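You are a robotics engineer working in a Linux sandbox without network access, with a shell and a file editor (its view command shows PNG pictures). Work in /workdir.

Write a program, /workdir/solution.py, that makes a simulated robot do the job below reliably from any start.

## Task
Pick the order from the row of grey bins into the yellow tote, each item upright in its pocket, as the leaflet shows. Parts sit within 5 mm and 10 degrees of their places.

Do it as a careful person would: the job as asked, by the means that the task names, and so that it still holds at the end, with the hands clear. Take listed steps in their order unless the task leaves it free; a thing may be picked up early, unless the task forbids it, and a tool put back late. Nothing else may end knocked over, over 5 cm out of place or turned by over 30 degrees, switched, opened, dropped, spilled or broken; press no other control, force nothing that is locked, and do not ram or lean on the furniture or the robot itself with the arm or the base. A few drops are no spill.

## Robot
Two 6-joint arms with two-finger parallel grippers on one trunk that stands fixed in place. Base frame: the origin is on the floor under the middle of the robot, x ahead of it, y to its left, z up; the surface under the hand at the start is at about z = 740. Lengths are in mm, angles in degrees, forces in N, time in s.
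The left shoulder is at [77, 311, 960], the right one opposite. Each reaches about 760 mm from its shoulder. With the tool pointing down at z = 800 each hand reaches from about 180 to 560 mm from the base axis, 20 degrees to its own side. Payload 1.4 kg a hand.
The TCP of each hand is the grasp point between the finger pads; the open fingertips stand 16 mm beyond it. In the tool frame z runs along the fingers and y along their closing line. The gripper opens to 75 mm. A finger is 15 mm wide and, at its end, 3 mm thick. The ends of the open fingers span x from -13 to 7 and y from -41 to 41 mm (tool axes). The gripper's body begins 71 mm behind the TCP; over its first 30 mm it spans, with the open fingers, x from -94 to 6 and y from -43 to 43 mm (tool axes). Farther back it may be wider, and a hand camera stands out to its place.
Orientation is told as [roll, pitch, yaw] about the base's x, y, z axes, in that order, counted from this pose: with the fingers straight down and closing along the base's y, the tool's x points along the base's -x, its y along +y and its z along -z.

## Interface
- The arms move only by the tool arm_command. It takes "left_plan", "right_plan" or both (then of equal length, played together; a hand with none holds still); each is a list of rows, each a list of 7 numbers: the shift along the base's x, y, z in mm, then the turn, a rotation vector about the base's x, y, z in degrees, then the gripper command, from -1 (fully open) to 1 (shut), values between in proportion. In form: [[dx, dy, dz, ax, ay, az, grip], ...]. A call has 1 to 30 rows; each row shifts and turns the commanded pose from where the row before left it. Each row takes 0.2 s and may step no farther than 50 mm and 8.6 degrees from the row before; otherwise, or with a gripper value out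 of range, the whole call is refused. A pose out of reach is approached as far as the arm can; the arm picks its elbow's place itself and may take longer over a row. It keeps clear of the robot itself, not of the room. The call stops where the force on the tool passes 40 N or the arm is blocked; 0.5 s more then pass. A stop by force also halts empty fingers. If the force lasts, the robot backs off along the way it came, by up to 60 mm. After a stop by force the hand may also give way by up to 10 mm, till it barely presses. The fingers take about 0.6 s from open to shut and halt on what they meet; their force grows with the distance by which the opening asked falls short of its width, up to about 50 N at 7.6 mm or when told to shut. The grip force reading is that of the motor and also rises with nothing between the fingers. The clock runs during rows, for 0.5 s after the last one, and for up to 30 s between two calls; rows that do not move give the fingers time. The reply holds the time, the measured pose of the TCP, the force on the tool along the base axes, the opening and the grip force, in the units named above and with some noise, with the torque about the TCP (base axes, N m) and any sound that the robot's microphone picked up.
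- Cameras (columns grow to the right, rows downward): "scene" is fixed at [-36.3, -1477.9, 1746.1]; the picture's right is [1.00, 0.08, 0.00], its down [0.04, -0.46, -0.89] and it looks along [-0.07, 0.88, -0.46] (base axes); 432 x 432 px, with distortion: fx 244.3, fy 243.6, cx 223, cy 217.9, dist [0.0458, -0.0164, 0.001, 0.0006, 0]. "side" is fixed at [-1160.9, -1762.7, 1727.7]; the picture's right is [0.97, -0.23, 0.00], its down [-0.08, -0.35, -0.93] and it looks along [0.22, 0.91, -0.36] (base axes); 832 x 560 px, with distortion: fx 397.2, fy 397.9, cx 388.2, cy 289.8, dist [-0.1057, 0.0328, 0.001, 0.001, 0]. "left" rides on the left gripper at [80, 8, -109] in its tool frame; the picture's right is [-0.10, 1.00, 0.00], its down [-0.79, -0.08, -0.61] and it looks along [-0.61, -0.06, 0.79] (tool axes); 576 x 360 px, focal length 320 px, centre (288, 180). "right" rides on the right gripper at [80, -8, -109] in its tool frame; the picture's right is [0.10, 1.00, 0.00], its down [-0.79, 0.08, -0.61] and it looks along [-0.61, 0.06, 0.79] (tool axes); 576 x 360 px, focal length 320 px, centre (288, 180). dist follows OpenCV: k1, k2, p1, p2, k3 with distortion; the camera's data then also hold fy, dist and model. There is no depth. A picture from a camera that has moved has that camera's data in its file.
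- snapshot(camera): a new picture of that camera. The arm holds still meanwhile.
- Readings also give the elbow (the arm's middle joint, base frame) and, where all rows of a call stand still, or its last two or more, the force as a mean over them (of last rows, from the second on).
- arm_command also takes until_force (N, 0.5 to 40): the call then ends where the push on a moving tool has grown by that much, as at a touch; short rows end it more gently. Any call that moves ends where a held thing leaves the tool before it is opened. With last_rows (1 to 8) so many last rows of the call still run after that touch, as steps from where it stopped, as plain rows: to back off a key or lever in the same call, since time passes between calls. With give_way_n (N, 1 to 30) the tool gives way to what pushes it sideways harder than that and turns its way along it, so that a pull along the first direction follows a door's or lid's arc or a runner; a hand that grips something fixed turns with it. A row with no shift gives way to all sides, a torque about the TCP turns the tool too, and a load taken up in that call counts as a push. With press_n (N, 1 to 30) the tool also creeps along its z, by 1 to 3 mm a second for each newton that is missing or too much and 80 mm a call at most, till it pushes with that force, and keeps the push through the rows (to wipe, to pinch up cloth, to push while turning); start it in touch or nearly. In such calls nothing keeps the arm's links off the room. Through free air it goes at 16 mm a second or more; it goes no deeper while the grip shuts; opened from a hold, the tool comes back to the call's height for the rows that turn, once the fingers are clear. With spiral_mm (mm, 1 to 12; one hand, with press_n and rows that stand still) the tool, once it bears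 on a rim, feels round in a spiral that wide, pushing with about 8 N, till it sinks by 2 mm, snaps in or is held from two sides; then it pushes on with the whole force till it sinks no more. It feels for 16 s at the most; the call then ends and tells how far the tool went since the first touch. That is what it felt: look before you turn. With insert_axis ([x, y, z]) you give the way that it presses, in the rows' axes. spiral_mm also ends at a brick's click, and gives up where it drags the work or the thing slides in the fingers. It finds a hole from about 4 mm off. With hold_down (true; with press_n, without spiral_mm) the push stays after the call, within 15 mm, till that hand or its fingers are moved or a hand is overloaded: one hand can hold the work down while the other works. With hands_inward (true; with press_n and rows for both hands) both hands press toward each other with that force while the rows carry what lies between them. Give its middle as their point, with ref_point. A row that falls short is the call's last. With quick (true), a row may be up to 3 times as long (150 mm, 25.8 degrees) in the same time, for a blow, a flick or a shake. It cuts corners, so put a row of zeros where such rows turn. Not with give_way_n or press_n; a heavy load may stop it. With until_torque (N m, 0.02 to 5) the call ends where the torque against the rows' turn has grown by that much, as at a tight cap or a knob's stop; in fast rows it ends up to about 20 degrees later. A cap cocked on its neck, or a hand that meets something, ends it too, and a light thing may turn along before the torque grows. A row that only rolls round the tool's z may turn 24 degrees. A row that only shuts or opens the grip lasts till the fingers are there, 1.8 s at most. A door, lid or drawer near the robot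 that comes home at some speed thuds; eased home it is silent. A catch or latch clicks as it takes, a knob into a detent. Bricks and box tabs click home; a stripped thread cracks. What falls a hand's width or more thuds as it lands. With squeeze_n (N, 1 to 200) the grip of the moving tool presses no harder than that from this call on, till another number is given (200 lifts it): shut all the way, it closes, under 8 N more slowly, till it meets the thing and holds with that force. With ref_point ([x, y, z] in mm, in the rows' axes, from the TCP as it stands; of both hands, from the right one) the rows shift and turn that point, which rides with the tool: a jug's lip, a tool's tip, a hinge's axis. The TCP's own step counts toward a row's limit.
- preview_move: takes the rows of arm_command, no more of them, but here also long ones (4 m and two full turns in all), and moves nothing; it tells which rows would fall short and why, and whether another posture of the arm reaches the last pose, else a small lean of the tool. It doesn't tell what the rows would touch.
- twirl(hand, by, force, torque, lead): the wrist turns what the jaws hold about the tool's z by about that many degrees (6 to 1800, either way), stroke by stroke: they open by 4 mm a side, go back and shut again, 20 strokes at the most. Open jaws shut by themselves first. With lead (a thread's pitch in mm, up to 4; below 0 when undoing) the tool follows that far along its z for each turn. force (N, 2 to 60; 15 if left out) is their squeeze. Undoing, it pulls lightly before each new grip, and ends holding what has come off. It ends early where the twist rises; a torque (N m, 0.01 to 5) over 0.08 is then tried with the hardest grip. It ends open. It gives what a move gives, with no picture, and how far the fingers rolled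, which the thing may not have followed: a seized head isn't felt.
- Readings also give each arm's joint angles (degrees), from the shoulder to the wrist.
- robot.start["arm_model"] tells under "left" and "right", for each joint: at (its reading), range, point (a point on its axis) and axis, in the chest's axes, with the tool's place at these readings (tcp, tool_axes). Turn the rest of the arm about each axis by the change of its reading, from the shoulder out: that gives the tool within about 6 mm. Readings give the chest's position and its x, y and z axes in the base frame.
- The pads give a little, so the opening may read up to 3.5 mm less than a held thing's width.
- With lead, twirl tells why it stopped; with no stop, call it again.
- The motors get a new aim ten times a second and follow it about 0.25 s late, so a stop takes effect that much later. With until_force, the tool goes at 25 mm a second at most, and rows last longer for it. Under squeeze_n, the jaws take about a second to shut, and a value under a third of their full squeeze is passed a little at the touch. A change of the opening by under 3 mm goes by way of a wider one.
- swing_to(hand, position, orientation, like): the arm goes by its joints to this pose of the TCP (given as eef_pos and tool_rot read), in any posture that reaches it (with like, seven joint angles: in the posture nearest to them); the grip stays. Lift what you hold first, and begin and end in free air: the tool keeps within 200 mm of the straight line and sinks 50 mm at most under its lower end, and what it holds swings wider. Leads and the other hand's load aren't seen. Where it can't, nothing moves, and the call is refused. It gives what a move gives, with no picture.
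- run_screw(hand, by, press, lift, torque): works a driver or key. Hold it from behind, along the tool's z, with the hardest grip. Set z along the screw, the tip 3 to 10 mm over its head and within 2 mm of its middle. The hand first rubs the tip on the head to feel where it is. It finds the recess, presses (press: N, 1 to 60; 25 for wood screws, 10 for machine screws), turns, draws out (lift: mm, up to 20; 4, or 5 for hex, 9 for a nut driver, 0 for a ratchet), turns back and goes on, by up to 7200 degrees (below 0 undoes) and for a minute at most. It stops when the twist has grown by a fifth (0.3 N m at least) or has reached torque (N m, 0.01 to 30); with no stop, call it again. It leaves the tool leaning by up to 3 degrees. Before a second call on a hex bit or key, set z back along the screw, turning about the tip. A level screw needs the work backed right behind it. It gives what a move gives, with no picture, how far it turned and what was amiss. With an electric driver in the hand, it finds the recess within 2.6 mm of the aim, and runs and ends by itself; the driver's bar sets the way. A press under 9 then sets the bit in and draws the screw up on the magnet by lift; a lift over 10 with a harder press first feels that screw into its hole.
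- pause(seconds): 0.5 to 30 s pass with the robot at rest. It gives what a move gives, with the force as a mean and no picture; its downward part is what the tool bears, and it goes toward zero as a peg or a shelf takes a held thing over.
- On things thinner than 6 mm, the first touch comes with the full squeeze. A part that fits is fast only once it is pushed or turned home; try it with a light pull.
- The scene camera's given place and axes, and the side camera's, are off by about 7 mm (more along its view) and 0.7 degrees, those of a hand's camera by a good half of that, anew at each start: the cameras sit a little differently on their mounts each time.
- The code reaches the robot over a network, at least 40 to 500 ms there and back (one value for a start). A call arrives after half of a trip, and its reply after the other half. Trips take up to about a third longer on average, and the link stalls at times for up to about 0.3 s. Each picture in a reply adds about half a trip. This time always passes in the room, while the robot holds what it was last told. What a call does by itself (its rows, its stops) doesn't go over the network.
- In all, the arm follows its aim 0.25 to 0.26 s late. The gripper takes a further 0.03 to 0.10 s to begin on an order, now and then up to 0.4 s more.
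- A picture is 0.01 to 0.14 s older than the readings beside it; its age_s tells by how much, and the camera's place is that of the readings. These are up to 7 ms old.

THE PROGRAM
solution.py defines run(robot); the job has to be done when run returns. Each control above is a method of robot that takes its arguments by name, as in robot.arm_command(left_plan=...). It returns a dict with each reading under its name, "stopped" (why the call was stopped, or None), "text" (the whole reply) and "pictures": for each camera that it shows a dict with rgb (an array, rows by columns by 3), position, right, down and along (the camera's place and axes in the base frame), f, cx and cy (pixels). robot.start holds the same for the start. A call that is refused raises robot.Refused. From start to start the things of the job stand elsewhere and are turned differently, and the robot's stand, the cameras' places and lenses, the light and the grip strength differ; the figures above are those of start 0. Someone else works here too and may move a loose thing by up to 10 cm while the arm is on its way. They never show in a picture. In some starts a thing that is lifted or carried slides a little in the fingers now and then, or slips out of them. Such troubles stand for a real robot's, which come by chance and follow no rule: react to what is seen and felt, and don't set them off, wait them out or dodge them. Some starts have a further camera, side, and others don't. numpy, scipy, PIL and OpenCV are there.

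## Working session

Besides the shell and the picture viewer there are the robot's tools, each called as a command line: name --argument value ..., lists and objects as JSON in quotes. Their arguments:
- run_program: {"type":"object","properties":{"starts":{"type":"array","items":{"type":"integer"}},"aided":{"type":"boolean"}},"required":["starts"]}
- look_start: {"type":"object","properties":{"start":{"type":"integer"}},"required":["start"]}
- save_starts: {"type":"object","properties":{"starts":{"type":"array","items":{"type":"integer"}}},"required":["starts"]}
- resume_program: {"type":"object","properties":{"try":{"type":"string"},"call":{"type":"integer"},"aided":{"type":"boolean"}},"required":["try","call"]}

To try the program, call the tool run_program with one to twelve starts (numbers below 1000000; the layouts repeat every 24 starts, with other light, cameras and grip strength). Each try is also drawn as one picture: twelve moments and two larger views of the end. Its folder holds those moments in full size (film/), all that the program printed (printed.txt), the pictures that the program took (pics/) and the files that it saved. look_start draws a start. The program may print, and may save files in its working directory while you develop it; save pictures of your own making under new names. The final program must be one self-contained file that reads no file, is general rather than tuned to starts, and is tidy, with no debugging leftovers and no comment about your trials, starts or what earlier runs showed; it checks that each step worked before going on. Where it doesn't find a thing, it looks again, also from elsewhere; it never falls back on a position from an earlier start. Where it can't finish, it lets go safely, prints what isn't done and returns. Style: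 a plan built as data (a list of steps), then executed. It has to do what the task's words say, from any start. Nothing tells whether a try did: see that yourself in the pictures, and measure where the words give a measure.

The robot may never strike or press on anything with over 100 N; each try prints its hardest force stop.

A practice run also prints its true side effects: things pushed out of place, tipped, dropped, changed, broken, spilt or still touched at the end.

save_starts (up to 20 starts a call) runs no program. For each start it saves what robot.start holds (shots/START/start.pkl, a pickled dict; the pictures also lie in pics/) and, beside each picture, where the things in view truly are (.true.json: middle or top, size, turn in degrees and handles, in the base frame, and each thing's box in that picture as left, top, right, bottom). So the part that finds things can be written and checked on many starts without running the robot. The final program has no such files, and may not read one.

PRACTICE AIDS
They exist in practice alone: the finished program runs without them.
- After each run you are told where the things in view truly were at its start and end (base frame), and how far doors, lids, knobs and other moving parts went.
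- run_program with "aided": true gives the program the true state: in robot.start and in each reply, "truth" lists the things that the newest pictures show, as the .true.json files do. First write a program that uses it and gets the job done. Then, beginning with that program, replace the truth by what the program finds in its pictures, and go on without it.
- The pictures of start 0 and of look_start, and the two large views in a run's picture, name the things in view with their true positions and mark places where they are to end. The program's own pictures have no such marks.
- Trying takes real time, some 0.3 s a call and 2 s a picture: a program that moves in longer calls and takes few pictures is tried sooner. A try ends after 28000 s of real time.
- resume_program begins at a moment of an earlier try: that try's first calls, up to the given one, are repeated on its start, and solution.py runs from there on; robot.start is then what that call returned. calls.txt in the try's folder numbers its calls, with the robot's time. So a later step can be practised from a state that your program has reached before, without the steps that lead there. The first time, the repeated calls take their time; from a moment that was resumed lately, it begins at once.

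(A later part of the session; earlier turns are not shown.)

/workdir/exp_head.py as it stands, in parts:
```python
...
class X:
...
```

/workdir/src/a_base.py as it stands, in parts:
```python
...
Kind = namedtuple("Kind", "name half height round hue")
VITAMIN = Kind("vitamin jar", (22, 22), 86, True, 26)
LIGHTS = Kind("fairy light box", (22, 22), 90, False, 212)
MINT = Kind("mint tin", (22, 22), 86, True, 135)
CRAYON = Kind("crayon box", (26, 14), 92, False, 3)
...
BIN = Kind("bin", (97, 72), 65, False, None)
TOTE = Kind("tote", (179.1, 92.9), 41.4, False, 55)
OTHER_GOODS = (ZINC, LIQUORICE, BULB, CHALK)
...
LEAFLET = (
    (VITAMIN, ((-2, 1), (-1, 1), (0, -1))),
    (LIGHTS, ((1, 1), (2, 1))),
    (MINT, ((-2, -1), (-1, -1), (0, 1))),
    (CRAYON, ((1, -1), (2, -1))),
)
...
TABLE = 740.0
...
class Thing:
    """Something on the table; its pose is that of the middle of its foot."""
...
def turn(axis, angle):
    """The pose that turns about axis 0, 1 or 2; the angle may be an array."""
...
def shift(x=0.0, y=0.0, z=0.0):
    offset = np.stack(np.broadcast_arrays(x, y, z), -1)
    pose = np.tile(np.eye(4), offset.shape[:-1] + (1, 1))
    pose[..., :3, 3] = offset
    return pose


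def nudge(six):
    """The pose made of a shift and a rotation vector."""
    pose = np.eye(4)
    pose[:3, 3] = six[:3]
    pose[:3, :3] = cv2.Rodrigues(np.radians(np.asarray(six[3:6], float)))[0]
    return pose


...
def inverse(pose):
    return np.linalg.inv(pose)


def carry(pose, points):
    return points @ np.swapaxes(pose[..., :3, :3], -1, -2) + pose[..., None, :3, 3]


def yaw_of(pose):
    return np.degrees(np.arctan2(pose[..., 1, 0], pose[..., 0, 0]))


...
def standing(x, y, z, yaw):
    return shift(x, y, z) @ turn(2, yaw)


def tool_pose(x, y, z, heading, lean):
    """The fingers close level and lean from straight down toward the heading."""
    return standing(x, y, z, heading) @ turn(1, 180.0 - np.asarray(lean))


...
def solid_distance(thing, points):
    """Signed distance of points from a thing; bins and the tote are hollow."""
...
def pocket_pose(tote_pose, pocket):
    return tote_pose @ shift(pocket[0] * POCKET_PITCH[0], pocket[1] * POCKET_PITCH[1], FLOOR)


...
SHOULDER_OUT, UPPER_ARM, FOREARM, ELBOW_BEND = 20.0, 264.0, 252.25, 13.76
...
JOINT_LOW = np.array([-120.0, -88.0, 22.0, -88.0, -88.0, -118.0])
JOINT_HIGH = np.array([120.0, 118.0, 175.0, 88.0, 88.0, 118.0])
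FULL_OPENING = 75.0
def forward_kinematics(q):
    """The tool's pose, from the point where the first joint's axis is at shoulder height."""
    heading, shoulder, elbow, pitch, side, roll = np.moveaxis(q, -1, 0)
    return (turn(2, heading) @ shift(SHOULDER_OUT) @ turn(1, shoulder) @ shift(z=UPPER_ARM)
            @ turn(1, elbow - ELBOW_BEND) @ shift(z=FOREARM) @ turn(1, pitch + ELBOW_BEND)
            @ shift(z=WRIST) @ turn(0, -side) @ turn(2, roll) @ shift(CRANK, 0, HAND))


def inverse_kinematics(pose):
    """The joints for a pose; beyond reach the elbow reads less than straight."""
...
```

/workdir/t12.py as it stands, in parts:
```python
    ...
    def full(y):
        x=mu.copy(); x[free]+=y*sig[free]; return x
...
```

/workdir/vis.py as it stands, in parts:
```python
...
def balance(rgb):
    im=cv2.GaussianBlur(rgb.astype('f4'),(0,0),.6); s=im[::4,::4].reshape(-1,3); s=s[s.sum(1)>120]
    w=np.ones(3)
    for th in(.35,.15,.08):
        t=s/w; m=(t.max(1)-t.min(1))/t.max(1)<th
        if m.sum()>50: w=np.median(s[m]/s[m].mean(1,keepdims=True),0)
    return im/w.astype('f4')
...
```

```bash
cd /workdir
cat > src/b_arm.py <<'E'


def gravity_torques(q):
    """What the arm's own weight puts on the shoulder, elbow, wrist pitch and wrist side, in N m."""
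    _, shoulder, elbow, pitch, side, _ = np.moveaxis(np.radians(q), -1, 0)
    slope = shoulder + elbow + pitch
    at_pitch = np.sin(slope) * (0.94 + 0.45 * np.cos(side))
    at_elbow = at_pitch + 5.1 * np.sin(shoulder + elbow - np.radians(ELBOW_BEND))
    return np.stack([at_elbow + 8.4 * np.sin(shoulder), at_elbow, at_pitch,
                     -0.45 * np.cos(slope) * np.sin(side)], -1)


# How the true arm differs from its readings, as expected values and their spreads.
OFFSETS, SAG, FOOT, MOUNT = slice(0, 6), slice(6, 10), slice(10, 16), slice(16, 22)
FLAWS_EXPECTED = np.array([0, 0, 0, 0, 0, 0, 0.05, 0.07, 0.45, 0.2,
                           0, 0, -4, 0, -0.6, 0, 0, 0, 0, 0, 0, 0])
FLAWS_SPREAD = np.array([1, 1.5, 1.5, 3, 2, 3.5, 0.05, 0.25, 0.25, 0.8,
                         10, 5, 5, 0.3, 0.5, 0.1, 3, 3, 3, 0.4, 0.4, 0.4])

ROW_SHIFT, ROW_TURN, MOST_ROWS = 40.0, 7.0, 30


def camera_pose(data):
    pose = shift(*data["position"])
    axes = np.array([data["right"], data["down"], data["along"]], float).T
    pose[:3, :3] = Rotation.from_matrix(axes).as_matrix()
    return pose


class Arm:
    """One arm with its gripper and its camera, moved in true poses."""

    def __init__(self, robot, name):
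        self.robot, self.name = robot, name
        self.side = 1 if name == "left" else -1
        self.base = shift(60.0, 300.0 * self.side, 960.0)
        self.flaws = FLAWS_EXPECTED.copy()
        self.reply = robot.start
        self.mount = inverse(self.read_pose()) @ camera_pose(robot.start["pictures"][name])
        self.opening = FULL_OPENING
        self.load = None

    def reading(self, name):
        return self.reply[f"{self.name}_{name}"]

    def read_pose(self):
        roll, pitch, yaw = self.reading("tool_rot")
        return (shift(*self.reading("eef_pos")) @ turn(2, yaw) @ turn(1, pitch) @ turn(0, roll)
                @ turn(1, 180.0))

    def read_joints(self, read_pose):
        return inverse_kinematics(inverse(self.base) @ read_pose)

    @staticmethod
    def joint_errors(q, flaws):
        errors = flaws[OFFSETS] + np.zeros_like(q)
        errors[..., 1:5] += flaws[SAG] * gravity_torques(q)
        return errors

    def tool_at(self, q, flaws=None):
        flaws = self.flaws if flaws is None else flaws
        return self.base @ nudge(flaws[FOOT]) @ forward_kinematics(q + self.joint_errors(q, flaws))

    def camera_at(self, q, flaws=None):
        flaws = self.flaws if flaws is None else flaws
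        return self.tool_at(q, flaws) @ self.mount @ nudge(flaws[MOUNT])

    def joints_for(self, pose):
        """What the joints have to read for the tool to be at this pose."""
        true = inverse_kinematics(inverse(self.base @ nudge(self.flaws[FOOT])) @ pose)
        return true - self.joint_errors(true - self.flaws[OFFSETS], self.flaws)

    def joint_room(self, pose):
        """How far the joints are from their limits at this pose; below 0 it is out of reach."""
        q = self.joints_for(pose)
        straight = q[..., 2] + self.joint_errors(q, self.flaws)[..., 2] - JOINT_LOW[2]
        return np.minimum(np.minimum(q - JOINT_LOW, JOINT_HIGH - q).min(-1), straight)

    def bearing(self, xy):
        """The heading and the distance of a place, from the first joint's axis."""
        x, y = np.moveaxis(xy - self.base[:2, 3], -1, 0)
        return np.degrees(np.arctan2(y, x)), np.hypot(x, y)

    def polar_pose(self, heading, distance, z, lean, twist=0.0):
        x, y = (self.base @ turn(2, heading) @ shift(distance))[:2, 3]
        return tool_pose(x, y, z, heading + twist, lean)

    @property
    def pose(self):
        return self.tool_at(self.read_joints(self.read_pose()))
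E
cat > src/d_plan.py <<'E'


# ---------------------------------------------------------------------------------------------
# Choosing grips
# ---------------------------------------------------------------------------------------------

CARRY_HEIGHT = 930.0            # of the TCP, with a load clear of everything on the table
PICK_PLAY = (22.0, 14.0)        # what the opening may exceed the width by, to take a thing
RELEASE_PLAY = 9.0
REGRIP_COST = 12.0
ROBOT_FRONT = Thing(Kind("robot", (142, 410), 155, False, None), shift(z=TABLE))

Grip = namedtuple("Grip", "lean depth quarter")
Stance = namedtuple("Stance", "cost tool opening")


def hand_spheres(opening, side):
    """Centres and radii, in the tool frame, of spheres that cover the hand's lower parts."""
    spheres = [(88.5, 9 * side, -120, 22), (65, 9 * side, -124, 12), (40, 9 * side, -125, 12),
               (-20, 0, -150, 48)]
    spheres += [(x, y, z, 4) for x, z in ((8, -64), (-25, -64), (8, -100)) for y in range(-60, 61, 20)]
    for z, back, thickness in zip(FINGER_Z, FINGER_BACK, FINGER_THICKNESS):
        for x in np.linspace(FINGER_FRONT, max(back, -30), 4):
            spheres += [(x, sign * (opening / 2 + thickness), z, 0) for sign in (-1, 1)]
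    spheres = np.array(spheres, float)
    return spheres[:, :3], spheres[:, 3]


def clearance(arm, tools, opening, obstacles):
    """The hand's distance from the nearest obstacle, at each of these poses."""
    centres, radii = hand_spheres(opening, arm.side)
    points = carry(tools, centres)
    nearest = (points[..., 2] - radii - TABLE).min(-1)
    for thing in [*obstacles, ROBOT_FRONT]:
        near = np.linalg.norm(tools[:, :2, 3] - thing.xy, axis=1) < 190 + np.hypot(*thing.kind.half)
        if near.any():
            distance = (solid_distance(thing, points[near]) - radii).min(-1)
            nearest[near] = np.minimum(nearest[near], distance)
    return nearest


def grips_for(kind, leans=range(0, 71, 5), depths=(12, 18, 25)):
    quarters = (0,) if kind.half[0] == kind.half[1] else (0, 90)
    return [Grip(lean, depth, quarter) for lean in leans for depth in depths for quarter in quarters]


def width_in(kind, grip):
    return 2.0 * kind.half[1 if grip.quarter == 0 else 0]


def grip_pose(kind, grip):
    """The tool's pose in the frame of what it holds."""
    return tool_pose(0.0, 0.0, kind.height - grip.depth, grip.quarter, grip.lean)


def grip_cost(grip):
    return (grip.lean / 60.0) ** 2 + {12: 1.0, 18: 0.2, 25: 0.0}[grip.depth]


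def spins_of(kind, step=10):
    """The turns about its own axis that leave a thing's shape as it is."""
    return turn(2, np.arange(0, 360, step if kind.round else 90 if kind.half[0] == kind.half[1] else 180))


def stance_costs(arm, tools, opening, obstacles):
    """How bad each tool pose is, for its joints and its clearance; infinite if it won't do."""
    costs = np.full(len(tools), np.inf)
    room = arm.joint_room(tools)
    able = np.flatnonzero(room > 0)
    high = tools[able].copy()
    high[:, 2, 3] = CARRY_HEIGHT
    room[able] = np.minimum(room[able], arm.joint_room(high))
    able = np.flatnonzero(room > 0)
    if len(able):
        free = clearance(arm, tools[able], opening, obstacles)
        wrist_side = arm.joints_for(tools[able])[:, 4]
        costs[able] = np.where(free > 1.0, 12 * np.exp(-free / 3) + 3 * np.exp(-room[able] / 5)
                               + (wrist_side / 45) ** 2, np.inf)
    return costs


def stances(arm, kind, pose, holds, width, obstacles, taking, step=10):
    """For each hold (the tool's pose in the thing's frame), the best way to stand at the thing."""
    tools = (pose @ spins_of(kind, step))[None] @ holds[:, None]
    if taking:
        options = [(0.0, min(width + play, FULL_OPENING), 1.5 * rank) for rank, play in enumerate(PICK_PLAY)]
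    else:
        options = [(0.0, width + RELEASE_PLAY, 0.0)]
    best = [Stance(np.inf, None, None)] * len(holds)
    for rise, opening, extra in options:
        raised = shift(z=rise) @ tools
        costs = stance_costs(arm, raised.reshape(-1, 4, 4), opening, obstacles).reshape(tools.shape[:2]) + extra
        for index, spin in enumerate(costs.argmin(1)):
            if costs[index, spin] < best[index].cost:
                best[index] = Stance(costs[index, spin], raised[index, spin], opening)
    return best
E
cat >> src/a_base.py <<'E'
E
cat > t20.py <<'E'
import pickle,sys,time,itertools
exec(open('src/a_base.py').read()+'''
FINGER_FRONT=7.
FINGER_Z=(16,8,0,-12,-21,-30,-42,-53)
FINGER_BACK=(-12,-20,-28,-35,-41,-47,-57,-85)
FINGER_THICKNESS=(2.5,3.5,4.5,6.5,10,14,18.5,23)
'''+open('src/b_arm.py').read()+open('src/d_plan.py').read())
np.set_printoptions(linewidth=220,suppress=True,precision=1)
T=pickle.load(open('tmp/truth.pkl','rb'))
KN={k.name:k for k in(VITAMIN,LIGHTS,MINT,CRAYON,*OTHER_GOODS)}; KN['order tote']=TOTE
def things_of(tr):
    o=[]
    for t in tr:
        k=BIN if 'pick bin' in t['name'] else KN.get(t['name'])
        if k: o.append(Thing(k,standing(*t['centre'][:2],t['foot_top_z'][0],t['yaw'])))
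    return o
class R: pass
def table(arms,kind,pose,obst,taking,grips):
    out=np.full((2,len(grips)),np.inf)
    for a,arm in enumerate(arms):
        for q in {g.quarter for g in grips}:
            ix=[i for i,g in enumerate(grips) if g.quarter==q]
            st=stances(arm,kind,pose,np.array([grip_pose(kind,grips[i]) for i in ix]),width_in(kind,grips[ix[0]]),obst,taking)
            out[a,ix]=[s.cost for s in st]
    return out
if __name__=='__main__':
  for s in map(int,sys.argv[1:]):
    r=R(); r.start=pickle.load(open(f'shots/{s}/start.pkl','rb')); arms=[Arm(r,'left'),Arm(r,'right')]
    W=things_of(T[s]); tote=[t for t in W if t.kind is TOTE][0]; t0=time.time(); line=[]
    for kind,pockets in LEAFLET:
        grips=grips_for(kind); gc=np.array([grip_cost(g) for g in grips])
        for pk in sorted(pockets,key=lambda p:-pocket_pose(tote.pose,p)[0,3]):
            pp=pocket_pose(tote.pose,pk); items=[t for t in W if t.kind is kind and t.pocket is None]
            best=(np.inf,None)
            put=table(arms,kind,pp,W,False,grips)+gc
            for it in items:
                take=table(arms,kind,it.pose,[t for t in W if t is not it],True,grips); c=take+put
                if c.min()<best[0] or best[1] is None: best=(c.min(),it,np.unravel_index(c.argmin(),c.shape),(take+gc).min())
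            if best[1] is None: line.append('none'); continue
            a,g=best[2] if np.isfinite(best[0]) else np.unravel_index(put.argmin(),put.shape)
            line.append(f"{kind.name[0]}{'LR'[a]}{grips[g].lean}/{grips[g].depth}:"+(f"{best[0]:.0f}" if np.isfinite(best[0]) else f"X(take{best[3]:.0f},put{put.min():.0f})"))
            best[1].pose=pp; best[1].pocket=pk
    print(s,tote.xy,round(tote.yaw),' '.join(line),f'{time.time()-t0:.0f}s')
E
python3 t20.py $(seq 0 23)
```

```text
0 [610.  66.] -83 vL40/25:1 vL35/18:1 vL30/25:1 fR50/18:3 fR55/12:8 mL50/18:3 mL35/12:3 mR60/12:12 cR35/18:3 cR50/12:7 1s
1 [667. 143.] -89 vL55/18:2 vL50/12:3 vL35/18:1 fL0/12:X(take0,putinf) fL60/12:10 mL55/12:2 mL35/18:1 mL35/18:X(take1,put1) cR50/12:8 cL45/12:X(take0,put3) 1s
2 [626. -44.] -90 vL50/18:1 vR60/12:4 vL45/12:2 fR50/25:2 fR45/12:4 mR55/18:3 mL30/18:1 mL40/18:2 cR30/18:1 cR25/12:4 1s
3 [576. 164.] -92 vL35/18:1 vL35/25:1 vL20/18:2 fL40/18:2 fL45/18:7 mL40/18:2 mL15/18:2 mL25/25:6 cL35/18:2 cR45/18:3 1s
4 [531. -45.] 84 vL45/18:1 vL40/25:1 vL50/18:2 fL20/18:0 fL20/12:3 mR30/25:1 mR20/18:1 mR20/18:1 cL35/25:X(take1,put1) cR50/12:9 1s
5 [597. -34.] -82 vL45/25:1 vL40/18:2 vL40/18:2 fR40/18:2 fR50/18:X(take0,put2) mR50/18:3 mL30/18:1 mL40/12:3 cR25/18:0 cR25/12:4 1s
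6 [661. -34.] -91 vL55/18:2 vL0/12:X(take1,putinf) vR45/25:5 fR55/12:9 fR50/18:X(take1,put2) mL0/12:X(take1,putinf) mR70/12:7 mR55/12:5 cR40/12:5 cR35/12:10 1s
7 [651.  92.] -89 vL50/25:1 vL50/18:1 vL35/18:2 fR60/12:6 fL0/12:X(take0,putinf) mL55/12:3 mL30/18:1 mL30/18:1 cR45/18:1 cL45/12:X(take1,put4) 1s
8 [714.  25.] -84 vL0/12:X(take1,putinf) vL65/18:3 vL60/12:6 fL0/12:X(take1,putinf) fL0/12:X(take1,putinf) mL0/12:X(take3,putinf) mL45/18:3 mL45/18:2 cR50/12:6 cL0/12:X(take0,putinf) 1s
9 [629. 108.] -88 vL45/25:1 vL45/25:1 vL40/18:1 fL0/12:X(take0,putinf) fL0/12:X(take2,putinf) mL50/18:2 mL35/18:1 mL25/18:2 cL55/25:2 cR70/12:7 1s
10 [595.  23.] 92 vL50/25:1 vL50/18:2 vL40/25:2 fL30/18:1 fL20/18:2 mR45/25:1 mR50/18:2 mR40/18:3 cL45/18:X(take1,put1) cL45/12:X(take0,put3) 1s
11 [612.  -3.] -95 vL45/18:1 vL50/25:2 vL40/18:1 fR50/18:2 fR45/18:3 mL55/12:2 mL40/18:1 mR50/18:2 cR35/18:2 cR40/25:4 1s
12 [663.  -3.] -88 vL55/12:5 vL55/12:3 vL50/25:2 fR55/18:3 fR60/12:X(take0,put5) mL0/12:X(take0,putinf) mL40/25:2 mL45/12:5 cR40/25:1 cR45/12:4 1s
13 [592. -33.] 89 vL55/18:2 vL45/25:1 vL70/12:6 fL25/18:1 fL30/18:3 mR40/25:2 mR35/18:2 mR35/25:2 cL45/18:4 cR60/12:6 1s
14 [589. 132.] -93 vL35/18:1 vL45/25:1 vL25/25:1 fL45/18:2 fL50/18:4 mL45/18:1 mL20/25:0 mL60/12:5 cL50/12:3 cR45/18:2 1s
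15 [598. -29.] -100 vL50/18:1 vL50/25:2 vL40/25:1 fR45/25:1 fR35/12:2 mL55/12:2 mL30/18:2 mR45/18:2 cR25/18:1 cR40/12:4 1s
16 [587.  64.] -95 vL40/18:1 vL40/18:1 vL25/25:1 fL50/25:2 fR45/18:4 mL45/18:2 mL40/12:3 mR55/12:2 cR35/18:1 cR35/25:2 1s
17 [715. -27.] -90 vL70/12:3 vL0/12:X(take0,putinf) vL65/18:2 fL0/12:X(take2,putinf) fL0/12:X(take1,putinf) mL0/12:X(take1,putinf) mL55/18:3 mL55/12:10 cR50/12:6 cR45/12:X(take0,put3) 1s
18 [503. -90.] -93 vL30/25:1 vR40/25:1 vL30/25:0 fR20/18:1 fR50/18:2 mR25/18:1 mR25/18:1 mR0/18:3 cR10/25:0 cR10/25:0 1s
19 [593. 105.] 98 vL40/25:1 vL40/25:1 vL35/18:1 fL20/25:0 fL15/18:1 mR50/18:1 mL50/18:2 mL30/25:1 cL55/12:5 cL45/12:X(take0,put3) 1s
20 [588.  45.] -89 vL40/25:1 vL40/25:1 vL30/18:1 fR45/25:1 fR55/18:3 mL45/18:3 mR50/18:2 mR65/18:4 cR25/18:1 cR45/12:5 1s
21 [641.  74.] 81 vL55/18:2 vL40/18:1 vL50/12:4 fL35/18:1 fL35/18:2 mR60/12:4 mR50/18:2 mL35/18:2 cL50/18:X(take2,put1) cL50/12:X(take0,put4) 1s
22 [608.  91.] -82 vL40/25:1 vL35/18:1 vL40/25:1 fR55/18:2 fL60/12:6 mL45/18:2 mL25/25:0 mL25/25:1 cR35/18:2 cR45/12:X(take0,put3) 1s
23 [604.  21.] -99 vL45/18:1 vL50/18:2 vL35/18:1 fR50/18:3 fR45/18:X(take0,put2) mL50/18:2 mL35/18:2 mL30/12:3 cR35/18:1 cR30/25:1 1s
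```

```bash
cd /workdir && python3 - <<'E'
s=open('src/d_plan.py').read()
s=s.replace('''    high = tools[able].copy()
    high[:, 2, 3] = CARRY_HEIGHT
    room[able] = np.minimum(room[able], arm.joint_room(high))
''','''    room[able] = np.minimum(room[able], arm.joint_room(shift(z=HOVER) @ tools[able]))
''')
s=s.replace('''options = [(0.0, width + RELEASE_PLAY, 0.0)]''','''options = [(rise, width + RELEASE_PLAY, rise / 3) for rise in (0.0, 7.0, 14.0)]''')
s=s.replace("PICK_PLAY =","HOVER = 36.0\nPICK_PLAY =")
open('src/d_plan.py','w').write(s)
E
cat > t21.py <<'E'
from t20 import *
for s in range(24):
  for pull in(0,20,40):
    r=R(); r.start=pickle.load(open(f'shots/{s}/start.pkl','rb')); arms=[Arm(r,'left'),Arm(r,'right')]
    W=things_of(T[s]); tote=[t for t in W if t.kind is TOTE][0]; line=[]; worst=0
    tote.pose=shift(-pull)@tote.pose
    ring=carry(tote.pose,np.array([[u,v,35.] for u in np.linspace(-179,179,30) for v in(-93,93)]))
    gap=min(solid_distance(t,ring).min() for t in W if t is not tote)
    for kind,pockets in LEAFLET:
        grips=grips_for(kind); gc=np.array([grip_cost(g) for g in grips])
        W=[t for t in W if not(t.kind is kind and t.pocket is None)]
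        for pk in sorted(pockets,key=lambda p:-pocket_pose(tote.pose,p)[0,3]):
            pp=pocket_pose(tote.pose,pk)
            put=table(arms,kind,pp,W,False,grips)+gc
            a,g=np.unravel_index(put.argmin(),put.shape); worst=max(worst,put.min())
            line.append(f"{kind.name[0]}{'LR'[a]}{grips[g].lean}/{grips[g].depth}:{put.min():.0f}")
            W.append(Thing(kind,pp,pk))
    print(s,pull,tote.xy,round(tote.yaw),f'gap {gap:.0f}',' '.join(line))
    if worst<6: break
E
python3 t21.py
```

```text
0 0 [610.  66.] -83 gap 46 vL35/25:0 vL30/18:1 vL25/25:0 fR50/25:1 fR55/18:2 mL45/18:1 mL20/25:0 mL10/25:0 cR30/25:0 cR45/12:3
1 0 [667. 143.] -89 gap 35 vL45/25:1 vL45/18:1 vL30/25:0 fL0/12:inf fL55/12:6 mL50/18:2 mL30/18:1 mL25/18:1 cL50/25:1 cL45/12:3
1 20 [647. 143.] -89 gap 15 vL40/25:1 vL40/18:1 vL25/25:0 fL0/12:inf fL50/12:5 mL45/18:1 mL25/18:1 mL25/18:1 cL40/25:1 cL45/12:3
1 40 [627. 143.] -89 gap -3 vL40/25:1 vL35/18:1 vL25/25:0 fL55/12:13 fL45/12:10 mL45/18:1 mL25/25:1 mL20/25:0 cL35/25:1 cL45/12:3
2 0 [626. -44.] -90 gap 30 vL45/25:1 vR55/18:2 vR30/25:0 fR45/25:1 fR50/18:2 mR50/25:2 mL25/25:0 mL35/18:1 cR25/18:1 cR45/25:3
3 0 [576. 164.] -92 gap 19 vL25/18:1 vL30/18:1 vL10/25:0 fL35/25:0 fL45/18:2 mL35/25:1 mL0/25:0 mL0/25:0 cL0/25:0 cL30/25:1
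4 0 [531. -45.] 84 gap 37 vR30/25:0 vR0/25:0 vR0/25:0 fL10/25:0 fL15/25:0 mR25/25:0 mR15/25:0 mR10/25:0 cL30/25:0 cL45/12:3
5 0 [597. -34.] -82 gap 34 vL40/25:1 vL35/25:1 vR25/25:0 fR40/25:1 fR50/18:2 mR45/18:2 mL25/25:0 mL15/25:0 cR20/25:0 cR20/12:3
6 0 [661. -34.] -91 gap 54 vL50/25:1 vL55/18:4 vR40/25:1 fR50/25:1 fR50/18:2 mR60/12:6 mL35/25:1 mL40/18:1 cR35/18:1 cR45/12:3
7 0 [651.  92.] -89 gap 27 vL45/25:1 vL45/25:1 vL30/25:0 fR55/18:2 fL60/12:5 mL50/18:2 mL25/18:1 mL25/18:1 cR40/25:1 cL45/12:3
8 0 [714.  25.] -84 gap 43 vL0/12:inf vL60/25:1 vR55/25:1 fL0/12:inf fL0/12:inf mL0/12:inf mL45/18:1 mL40/25:1 cR45/25:1 cR50/12:4
8 20 [694.  25.] -84 gap 23 vL55/12:3 vL55/25:1 vR55/25:1 fR65/12:9 fL0/12:inf mL0/12:inf mL40/25:1 mL35/18:1 cR40/25:1 cR50/12:3
8 40 [674.  25.] -84 gap 3 vL55/12:2 vL55/25:1 vR50/25:1 fR55/18:3 fR65/12:9 mL60/12:7 mL35/18:1 mL30/18:1 cR40/25:1 cR45/12:3
9 0 [629. 108.] -88 gap 29 vL40/25:1 vL35/18:1 vL25/25:0 fR55/12:6 fL50/12:4 mL45/18:1 mL25/25:1 mL20/25:0 cR35/25:1 cL45/12:3
10 0 [595.  23.] 92 gap 37 vL45/25:1 vR20/25:0 vR25/25:0 fL20/25:0 fL0/25:0 mR40/25:1 mR45/25:1 mL30/25:1 cL40/18:1 cL45/12:3
11 0 [612.  -3.] -95 gap 50 vL40/18:1 vL45/25:1 vL30/25:0 fR45/25:1 fR50/18:2 mL50/18:2 mL25/25:0 mL30/25:1 cR25/18:1 cR20/25:0
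12 0 [663.  -3.] -88 gap 47 vL55/12:2 vL50/25:1 vR40/25:1 fR50/25:1 fR55/18:3 mL60/12:8 mL35/25:1 mL30/18:1 cR30/25:1 cR45/12:3
12 20 [643.  -3.] -88 gap 53 vL50/18:1 vL45/25:1 vR40/25:1 fR45/25:1 fR50/18:2 mR60/12:6 mL35/25:1 mL25/18:1 cR30/25:0 cR45/12:3
13 0 [592. -33.] 89 gap 46 vR40/25:1 vR20/25:0 vR0/25:0 fL20/18:0 fL25/18:1 mR35/25:1 mR30/18:1 mR30/25:1 cL40/25:1 cL45/12:3
14 0 [589. 132.] -93 gap 63 vL30/18:1 vL35/25:1 vL15/25:0 fL40/25:1 fL50/18:2 mL45/18:1 mL10/25:0 mL0/25:0 cL30/25:1 cR35/25:1
15 0 [598. -29.] -100 gap 25 vL45/18:1 vL45/25:1 vR25/25:0 fR35/25:1 fR30/18:1 mL50/18:2 mL25/25:0 mL30/25:1 cR20/25:0 cR10/25:0
16 0 [587.  64.] -95 gap 42 vL35/18:1 vL35/25:1 vL20/25:0 fL45/25:1 fR50/18:2 mL45/18:1 mL15/25:0 mL15/25:0 cR35/25:1 cR20/25:0
17 0 [715. -27.] -90 gap 67 vL65/25:2 vL0/12:inf vR50/25:1 fL0/12:inf fR60/12:5 mL0/12:inf mL45/18:1 mL55/12:5 cR45/18:1 cR45/12:3
17 20 [695. -27.] -90 gap 52 vL60/25:1 vL0/12:inf vR50/25:1 fR60/12:6 fR55/18:2 mL0/12:inf mL40/25:1 mL50/12:3 cR40/18:1 cR45/12:3
17 40 [675. -27.] -90 gap 32 vL55/25:1 vL60/12:7 vR40/25:1 fR55/18:2 fR50/18:2 mR60/12:9 mL35/25:1 mL45/18:2 cR40/18:1 cR45/12:3
18 0 [503. -90.] -93 gap 45 vL25/25:0 vR30/25:0 vR0/25:0 fR15/25:0 fR0/25:0 mR20/25:0 mL10/25:0 mR10/25:0 cR0/25:0 cR0/25:0
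19 0 [593. 105.] 98 gap 45 vL35/25:0 vR30/25:0 vL30/25:0 fL10/25:0 fL5/25:0 mR45/25:1 mL50/18:1 mL20/25:0 cL30/18:1 cL45/12:3
20 0 [588.  45.] -89 gap 23 vL35/25:0 vL30/18:1 vL25/25:0 fR40/25:1 fR50/18:2 mL45/18:1 mL15/25:0 mL0/25:0 cR20/25:0 cR35/25:1
21 0 [641.  74.] 81 gap 22 vL50/25:1 vL35/25:0 vR30/25:0 fL30/18:0 fL25/18:1 mL55/12:2 mR45/25:1 mL30/18:1 cL45/25:1 cL50/12:3
22 0 [608.  91.] -82 gap 71 vL35/25:0 vL30/18:1 vL25/25:0 fR50/25:1 fL55/18:3 mL45/18:1 mL15/25:0 mL10/25:0 cR30/25:1 cR45/12:3
23 0 [604.  21.] -99 gap 27 vL40/18:1 vL45/25:1 vL30/25:0 fR45/25:1 fR35/25:2 mL45/18:1 mL25/25:0 mL30/25:1 cR30/25:1 cR20/25:0
```

```bash
cd /workdir && cat > t22.py <<'E'
from t20 import *
import cv2
ims=[]
for s in (1,8,17,6):
  im=np.full((620,500,3),255,np.uint8)
  px=lambda p:(int(250-(p[1]-40)*.8),int(610-(p[0]-200)*.9))
  for pull in(0,):
    r=R(); r.start=pickle.load(open(f'shots/{s}/start.pkl','rb')); arms=[Arm(r,'left'),Arm(r,'right')]
    W=things_of(T[s]); tote=[t for t in W if t.kind is TOTE][0]
    tote.pose=shift(-pull)@tote.pose
    for t in W:
        h=t.kind.half; P=carry(t.pose,np.array([[h[0],h[1],0],[-h[0],h[1],0],[-h[0],-h[1],0],[h[0],-h[1],0.]]))
        cv2.polylines(im,[np.array([px(p) for p in P])],True,(0,0,255) if t.kind in OTHER_GOODS else (0,0,0)); cv2.putText(im,t.kind.name[:3],px(t.xy),0,.4,(0,0,0))
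    for kind,pockets in LEAFLET:
        grips=grips_for(kind,np.arange(30,76,2.5),(12,)); gc=np.array([grip_cost(g) for g in grips])
        W=[t for t in W if not(t.kind is kind and t.pocket is None)]
        for pk in sorted(pockets,key=lambda p:-pocket_pose(tote.pose,p)[0,3]):
            pp=pocket_pose(tote.pose,pk); cv2.circle(im,px(pp[:2,3]),18,(200,100,0))
            best=[]
            for arm in arms:
                holds=np.array([grip_pose(kind,g) for g in grips])
                tools=(shift(z=14)@(pp@spins_of(kind,5))[None]@holds[:,None]); ix=np.indices(tools.shape[:2]).reshape(2,-1); tools=tools.reshape(-1,4,4)
                ok=np.flatnonzero(np.minimum(arm.joint_room(tools),arm.joint_room(shift(z=22)@tools))>0)
                if not len(ok): continue
                c=clearance(arm,tools[ok],53,W); k=ok[c.argmax()]
                cs,ra=hand_spheres(53,arm.side); P=carry(tools[k],cs); d=np.array([solid_distance(t,P)-ra for t in W]); i,j=np.unravel_index(d.argmin(),d.shape)
                best.append(f'{arm.name[0]} lean {grips[ix[0,k]].lean} hd {yaw_of(tools[k]@turn(1,180)):.0f} clear {c.max():.0f} {W[i].kind.name[:5]} {cs[j]} camz {P[0,2]:.0f}')
                if pp[0,3]>tote.xy[0]: cv2.line(im,px(tools[k][:2,3]),px(P[0]),(0,160,0))
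            if pp[0,3]>tote.xy[0]: print(s,pk,best)
            W.append(Thing(kind,pp,pk))
  ims.append(im)
cv2.imwrite('tmp/m.png',np.hstack(ims))
E
python3 t22.py
```

```text
1 (-1, 1) ['l lean 47.5 hd -14 clear 44 tote [  7. -29.  16.] camz 848']
1 (-2, 1) ['l lean 72.5 hd -59 clear 21 vitam [-12. -29.  16.] camz 784']
1 (2, 1) ['l lean 67.5 hd 1 clear -1 tote [  88.5    9.  -120. ] camz 800', 'r lean 67.5 hd 1 clear -1 tote [  88.5   -9.  -120. ] camz 800']
1 (1, 1) ['l lean 55.0 hd 1 clear 13 fairy [  7.  -36.5 -21. ] camz 833']
1 (0, 1) ['l lean 47.5 hd -4 clear 14 fairy [  7.  -36.5 -21. ] camz 848']
8 (-1, 1) ['l lean 62.5 hd -29 clear 8 tote [  88.5    9.  -120. ] camz 809']
8 (-2, 1) ['l lean 72.5 hd -54 clear 21 vitam [-12. -29.  16.] camz 784']
8 (2, 1) ['r lean 70.0 hd 6 clear -7 tote [  88.5   -9.  -120. ] camz 794']
8 (1, 1) []
8 (0, 1) ['l lean 72.5 hd -29 clear -10 tote [  88.5    9.  -120. ] camz 784']
17 (-2, 1) ['l lean 67.5 hd -35 clear 30 tote [  88.5    9.  -120. ] camz 796']
17 (-1, 1) ['l lean 72.5 hd -35 clear -10 tote [  88.5    9.  -120. ] camz 784']
17 (1, 1) ['r lean 67.5 hd 0 clear -1 tote [  88.5   -9.  -120. ] camz 800']
17 (2, 1) ['r lean 60.0 hd 0 clear 12 fairy [  7.   36.5 -21. ] camz 820']
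17 (0, 1) ['r lean 75.0 hd 25 clear -16 tote [  88.5   -9.  -120. ] camz 778']
6 (-2, 1) ['l lean 50.0 hd -26 clear 36 fairy [  8.  60. -64.] camz 842']
6 (-1, 1) ['l lean 57.5 hd -1 clear 16 vitam [ 7. 31.  0.] camz 822', 'r lean 65.0 hd 39 clear 9 tote [  88.5   -9.  -120. ] camz 803']
6 (1, 1) ['r lean 50.0 hd -1 clear 38 vitam [  8.  60. -64.] camz 846']
6 (2, 1) ['r lean 45.0 hd -1 clear 15 fairy [  7.  33. -12.] camz 858']
6 (0, 1) ['l lean 65.0 hd -41 clear 7 vitam [  7.   36.5 -21. ] camz 803', 'r lean 60.0 hd -1 clear 11 fairy [  7.  -36.5 -21. ] camz 816']
```

View /workdir/tmp/m.png

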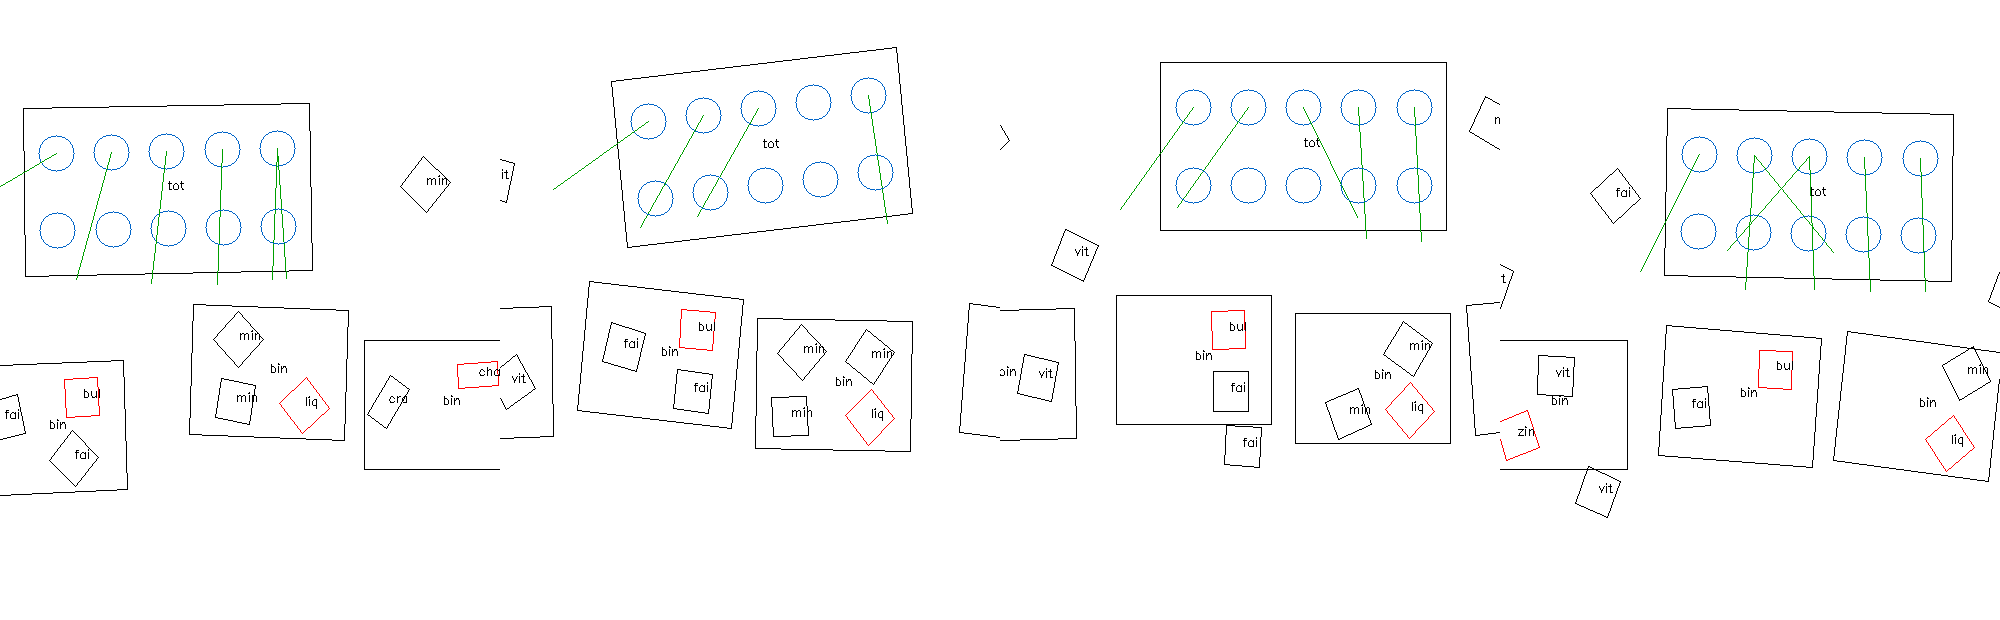

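```bash
cd /workdir
cat > t23.py <<'E'
from t20 import *
import cv2
from vis import balance
D=pickle.load(open('tmp/fits2.pkl','rb'))
st={}
for run in sorted({d['run'] for d in D if d['run'][:3]=='008'}):
    s=int(run[9:]); W=things_of(T[s]); L=[l for l in pickle.load(open(f'runs/{run}/log.pkl','rb')) if l['kind']=='snap']
    ds=[d for d in D if d['run']==run]
    for l in L:
        h=l['hand']; pic=l['pictures'][h]; m=[d for d in ds if np.allclose(d['rd'].C,pic['position']) and len(d['info']['r'])>250]
        if not m: continue
        d=m[0]; raw=pic['rgb'].astype('f4'); bal=balance(pic['rgb']); wb=np.median((cv2.GaussianBlur(raw,(0,0),.6)/(bal+1e-3)).reshape(-1,3),0)
        st.setdefault((run,h,'wb'),[]).append(wb)
        for t in W:
            if t.kind in(BIN,): continue
            top=carry(t.pose,np.array([[14,9,t.kind.height],[-14,9,t.kind.height],[-14,-9,t.kind.height],[14,-9,t.kind.height]] if t.kind is not TOTE else [[u,89.5,41] for u in(-150,-50,50,150)],float))
            p=d['cam'].px((top-d['c'])@d['Rt'])
            if (p.min()<5 or p[:,0].max()>570 or p[:,1].max()>330 or ((abs(p[:,0]-288)<110)&(p[:,1]>130)).any()) or d['rd'].C[2]<950: continue
            p=p.round().astype(int); st.setdefault((run,h,t.kind.name),[]).append(np.r_[np.median(raw[p[:,1],p[:,0]],0),np.median(bal[p[:,1],p[:,0]],0)])
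def hsv(c): 
    v=cv2.cvtColor(np.float32(c)[None,None]/255,cv2.COLOR_RGB2HSV)[0,0]; return f'{v[0]:.0f}/{v[1]:.2f}/{v[2]*255:.0f}'
for name in['wb']+[k.name for k in KN.values()]:
    if name=='wb': print([ (np.round(np.mean(v,0),2).tolist(),np.std(v,0).max().round(3)) for k,v in st.items() if k[2]==name]); continue
    print(name,' '.join(hsv(np.median(v,0)[:3]) for k,v in st.items() if k[2]==name)); print('   bal',' '.join(hsv(np.median(v,0)[3:]) for k,v in st.items() if k[2]==name))
ims=[pickle.load(open(f'shots/{s}/start.pkl','rb'))['pictures']['left' if s%2 else 'right']['rgb'][::-1,::-1] for s in range(24)]
cv2.imwrite('tmp/m.png',cv2.resize(np.vstack([np.hstack(ims[i:i+6]) for i in range(0,24,6)]),None,fx=.5,fy=.5,interpolation=cv2.INTER_AREA)[...,::-1])
E
python3 t23.py
```

```text
[([1.0700000524520874, 1.0199999809265137, 0.9100000262260437], np.float32(0.007)), ([1.0399999618530273, 1.0199999809265137, 0.9399999976158142], np.float32(0.008)), ([1.0399999618530273, 1.0, 0.9599999785423279], np.float32(0.01)), ([1.0399999618530273, 1.0099999904632568, 0.949999988079071], np.float32(0.016)), ([1.0, 1.0199999809265137, 0.9800000190734863], np.float32(0.014)), ([1.0099999904632568, 1.0199999809265137, 0.9700000286102295], np.float32(0.005)), ([1.0399999618530273, 1.0199999809265137, 0.9300000071525574], np.float32(0.008)), ([1.0299999713897705, 1.0199999809265137, 0.949999988079071], np.float32(0.013)), ([1.059999942779541, 1.0099999904632568, 0.9399999976158142], np.float32(0.019)), ([1.090000033378601, 1.0, 0.9100000262260437], np.float32(0.01)), ([1.0099999904632568, 1.0299999713897705, 0.9599999785423279], np.float32(0.009)), ([1.0299999713897705, 1.0199999809265137, 0.949999988079071], np.float32(0.014)), ([1.059999942779541, 1.0, 0.9399999976158142], np.float32(0.013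)), ([1.0299999713897705, 1.0099999904632568, 0.9599999785423279], np.float32(0.006)), ([1.0099999904632568, 1.0299999713897705, 0.9599999785423279], np.float32(0.009)), ([1.0099999904632568, 1.0199999809265137, 0.9700000286102295], np.float32(0.007))]
vitamin jar 28/0.67/187 27/0.63/172 27/0.68/199 27/0.66/180 30/0.66/174 29/0.38/176 29/0.69/173 27/0.46/172 26/0.59/176 24/0.59/178 29/0.63/182 29/0.65/198 27/0.62/214 27/0.35/188
   bal 28/0.61/174 27/0.56/166 28/0.65/190 27/0.62/170 29/0.64/171 26/0.36/173 28/0.65/165 25/0.42/168 26/0.52/165 27/0.49/164 27/0.60/180 28/0.60/190 26/0.58/207 25/0.34/186
fairy light box 210/0.49/139 213/0.55/155 212/0.43/143 213/0.51/148 211/0.53/150 212/0.29/172 215/0.51/146 214/0.38/152 210/0.56/134
   bal 215/0.57/153 214/0.59/161 216/0.46/146 214/0.54/153 215/0.55/155 216/0.35/181 215/0.56/154 216/0.40/156 215/0.58/140
mint tin 118/0.35/138 128/0.37/115 130/0.36/124 133/0.37/122 138/0.42/129 109/0.26/142 128/0.37/124 121/0.31/125 122/0.35/114 131/0.34/142 129/0.40/132 112/0.26/126 132/0.36/160 134/0.43/112 134/0.39/124
   bal 133/0.34/133 140/0.39/114 135/0.37/124 142/0.40/122 140/0.40/126 135/0.24/138 140/0.36/121 137/0.35/124 140/0.40/114 140/0.33/138 138/0.40/129 126/0.24/126 141/0.38/157 141/0.41/109 140/0.39/123
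crayon box 11/0.64/167 20/0.35/187 7/0.65/154 7/0.71/154 8/0.52/112 10/0.60/180 7/0.66/184 22/0.32/158 8/0.64/187
   bal 8/0.55/156 14/0.30/178 5/0.63/151 6/0.65/141 4/0.50/112 7/0.55/175 6/0.63/176 15/0.33/155 6/0.62/183
zinc jar 290/0.26/120 269/0.30/137 268/0.31/130 287/0.10/164 274/0.25/155
   bal 265/0.34/130 260/0.33/143 266/0.35/135 264/0.17/171 263/0.31/165
liquorice tin 12/0.03/76 180/0.02/64 43/0.06/62 18/0.14/64 120/0.03/69 39/0.09/79 25/0.04/83
   bal 270/0.02/76 238/0.06/66 250/0.06/63 258/0.05/61 224/0.05/70 254/0.04/80 246/0.04/83
bulb box 38/0.10/189 41/0.07/171 30/0.05/177 57/0.07/172 31/0.08/187 25/0.12/173 126/0.03/194 45/0.05/206 24/0.07/188 115/0.04/169 107/0.02/192
   bal 228/0.06/188 237/0.02/167 22/0.01/174 222/0.06/173 218/0.02/181 221/0.06/168 234/0.04/195 235/0.03/207 221/0.04/185 225/0.06/170 226/0.04/194
chalk box 51/0.07/50
   bal 157/0.01/48
tote 53/0.58/156 59/0.54/142 58/0.55/159
   bal 57/0.53/148 57/0.51/141 57/0.52/155
```

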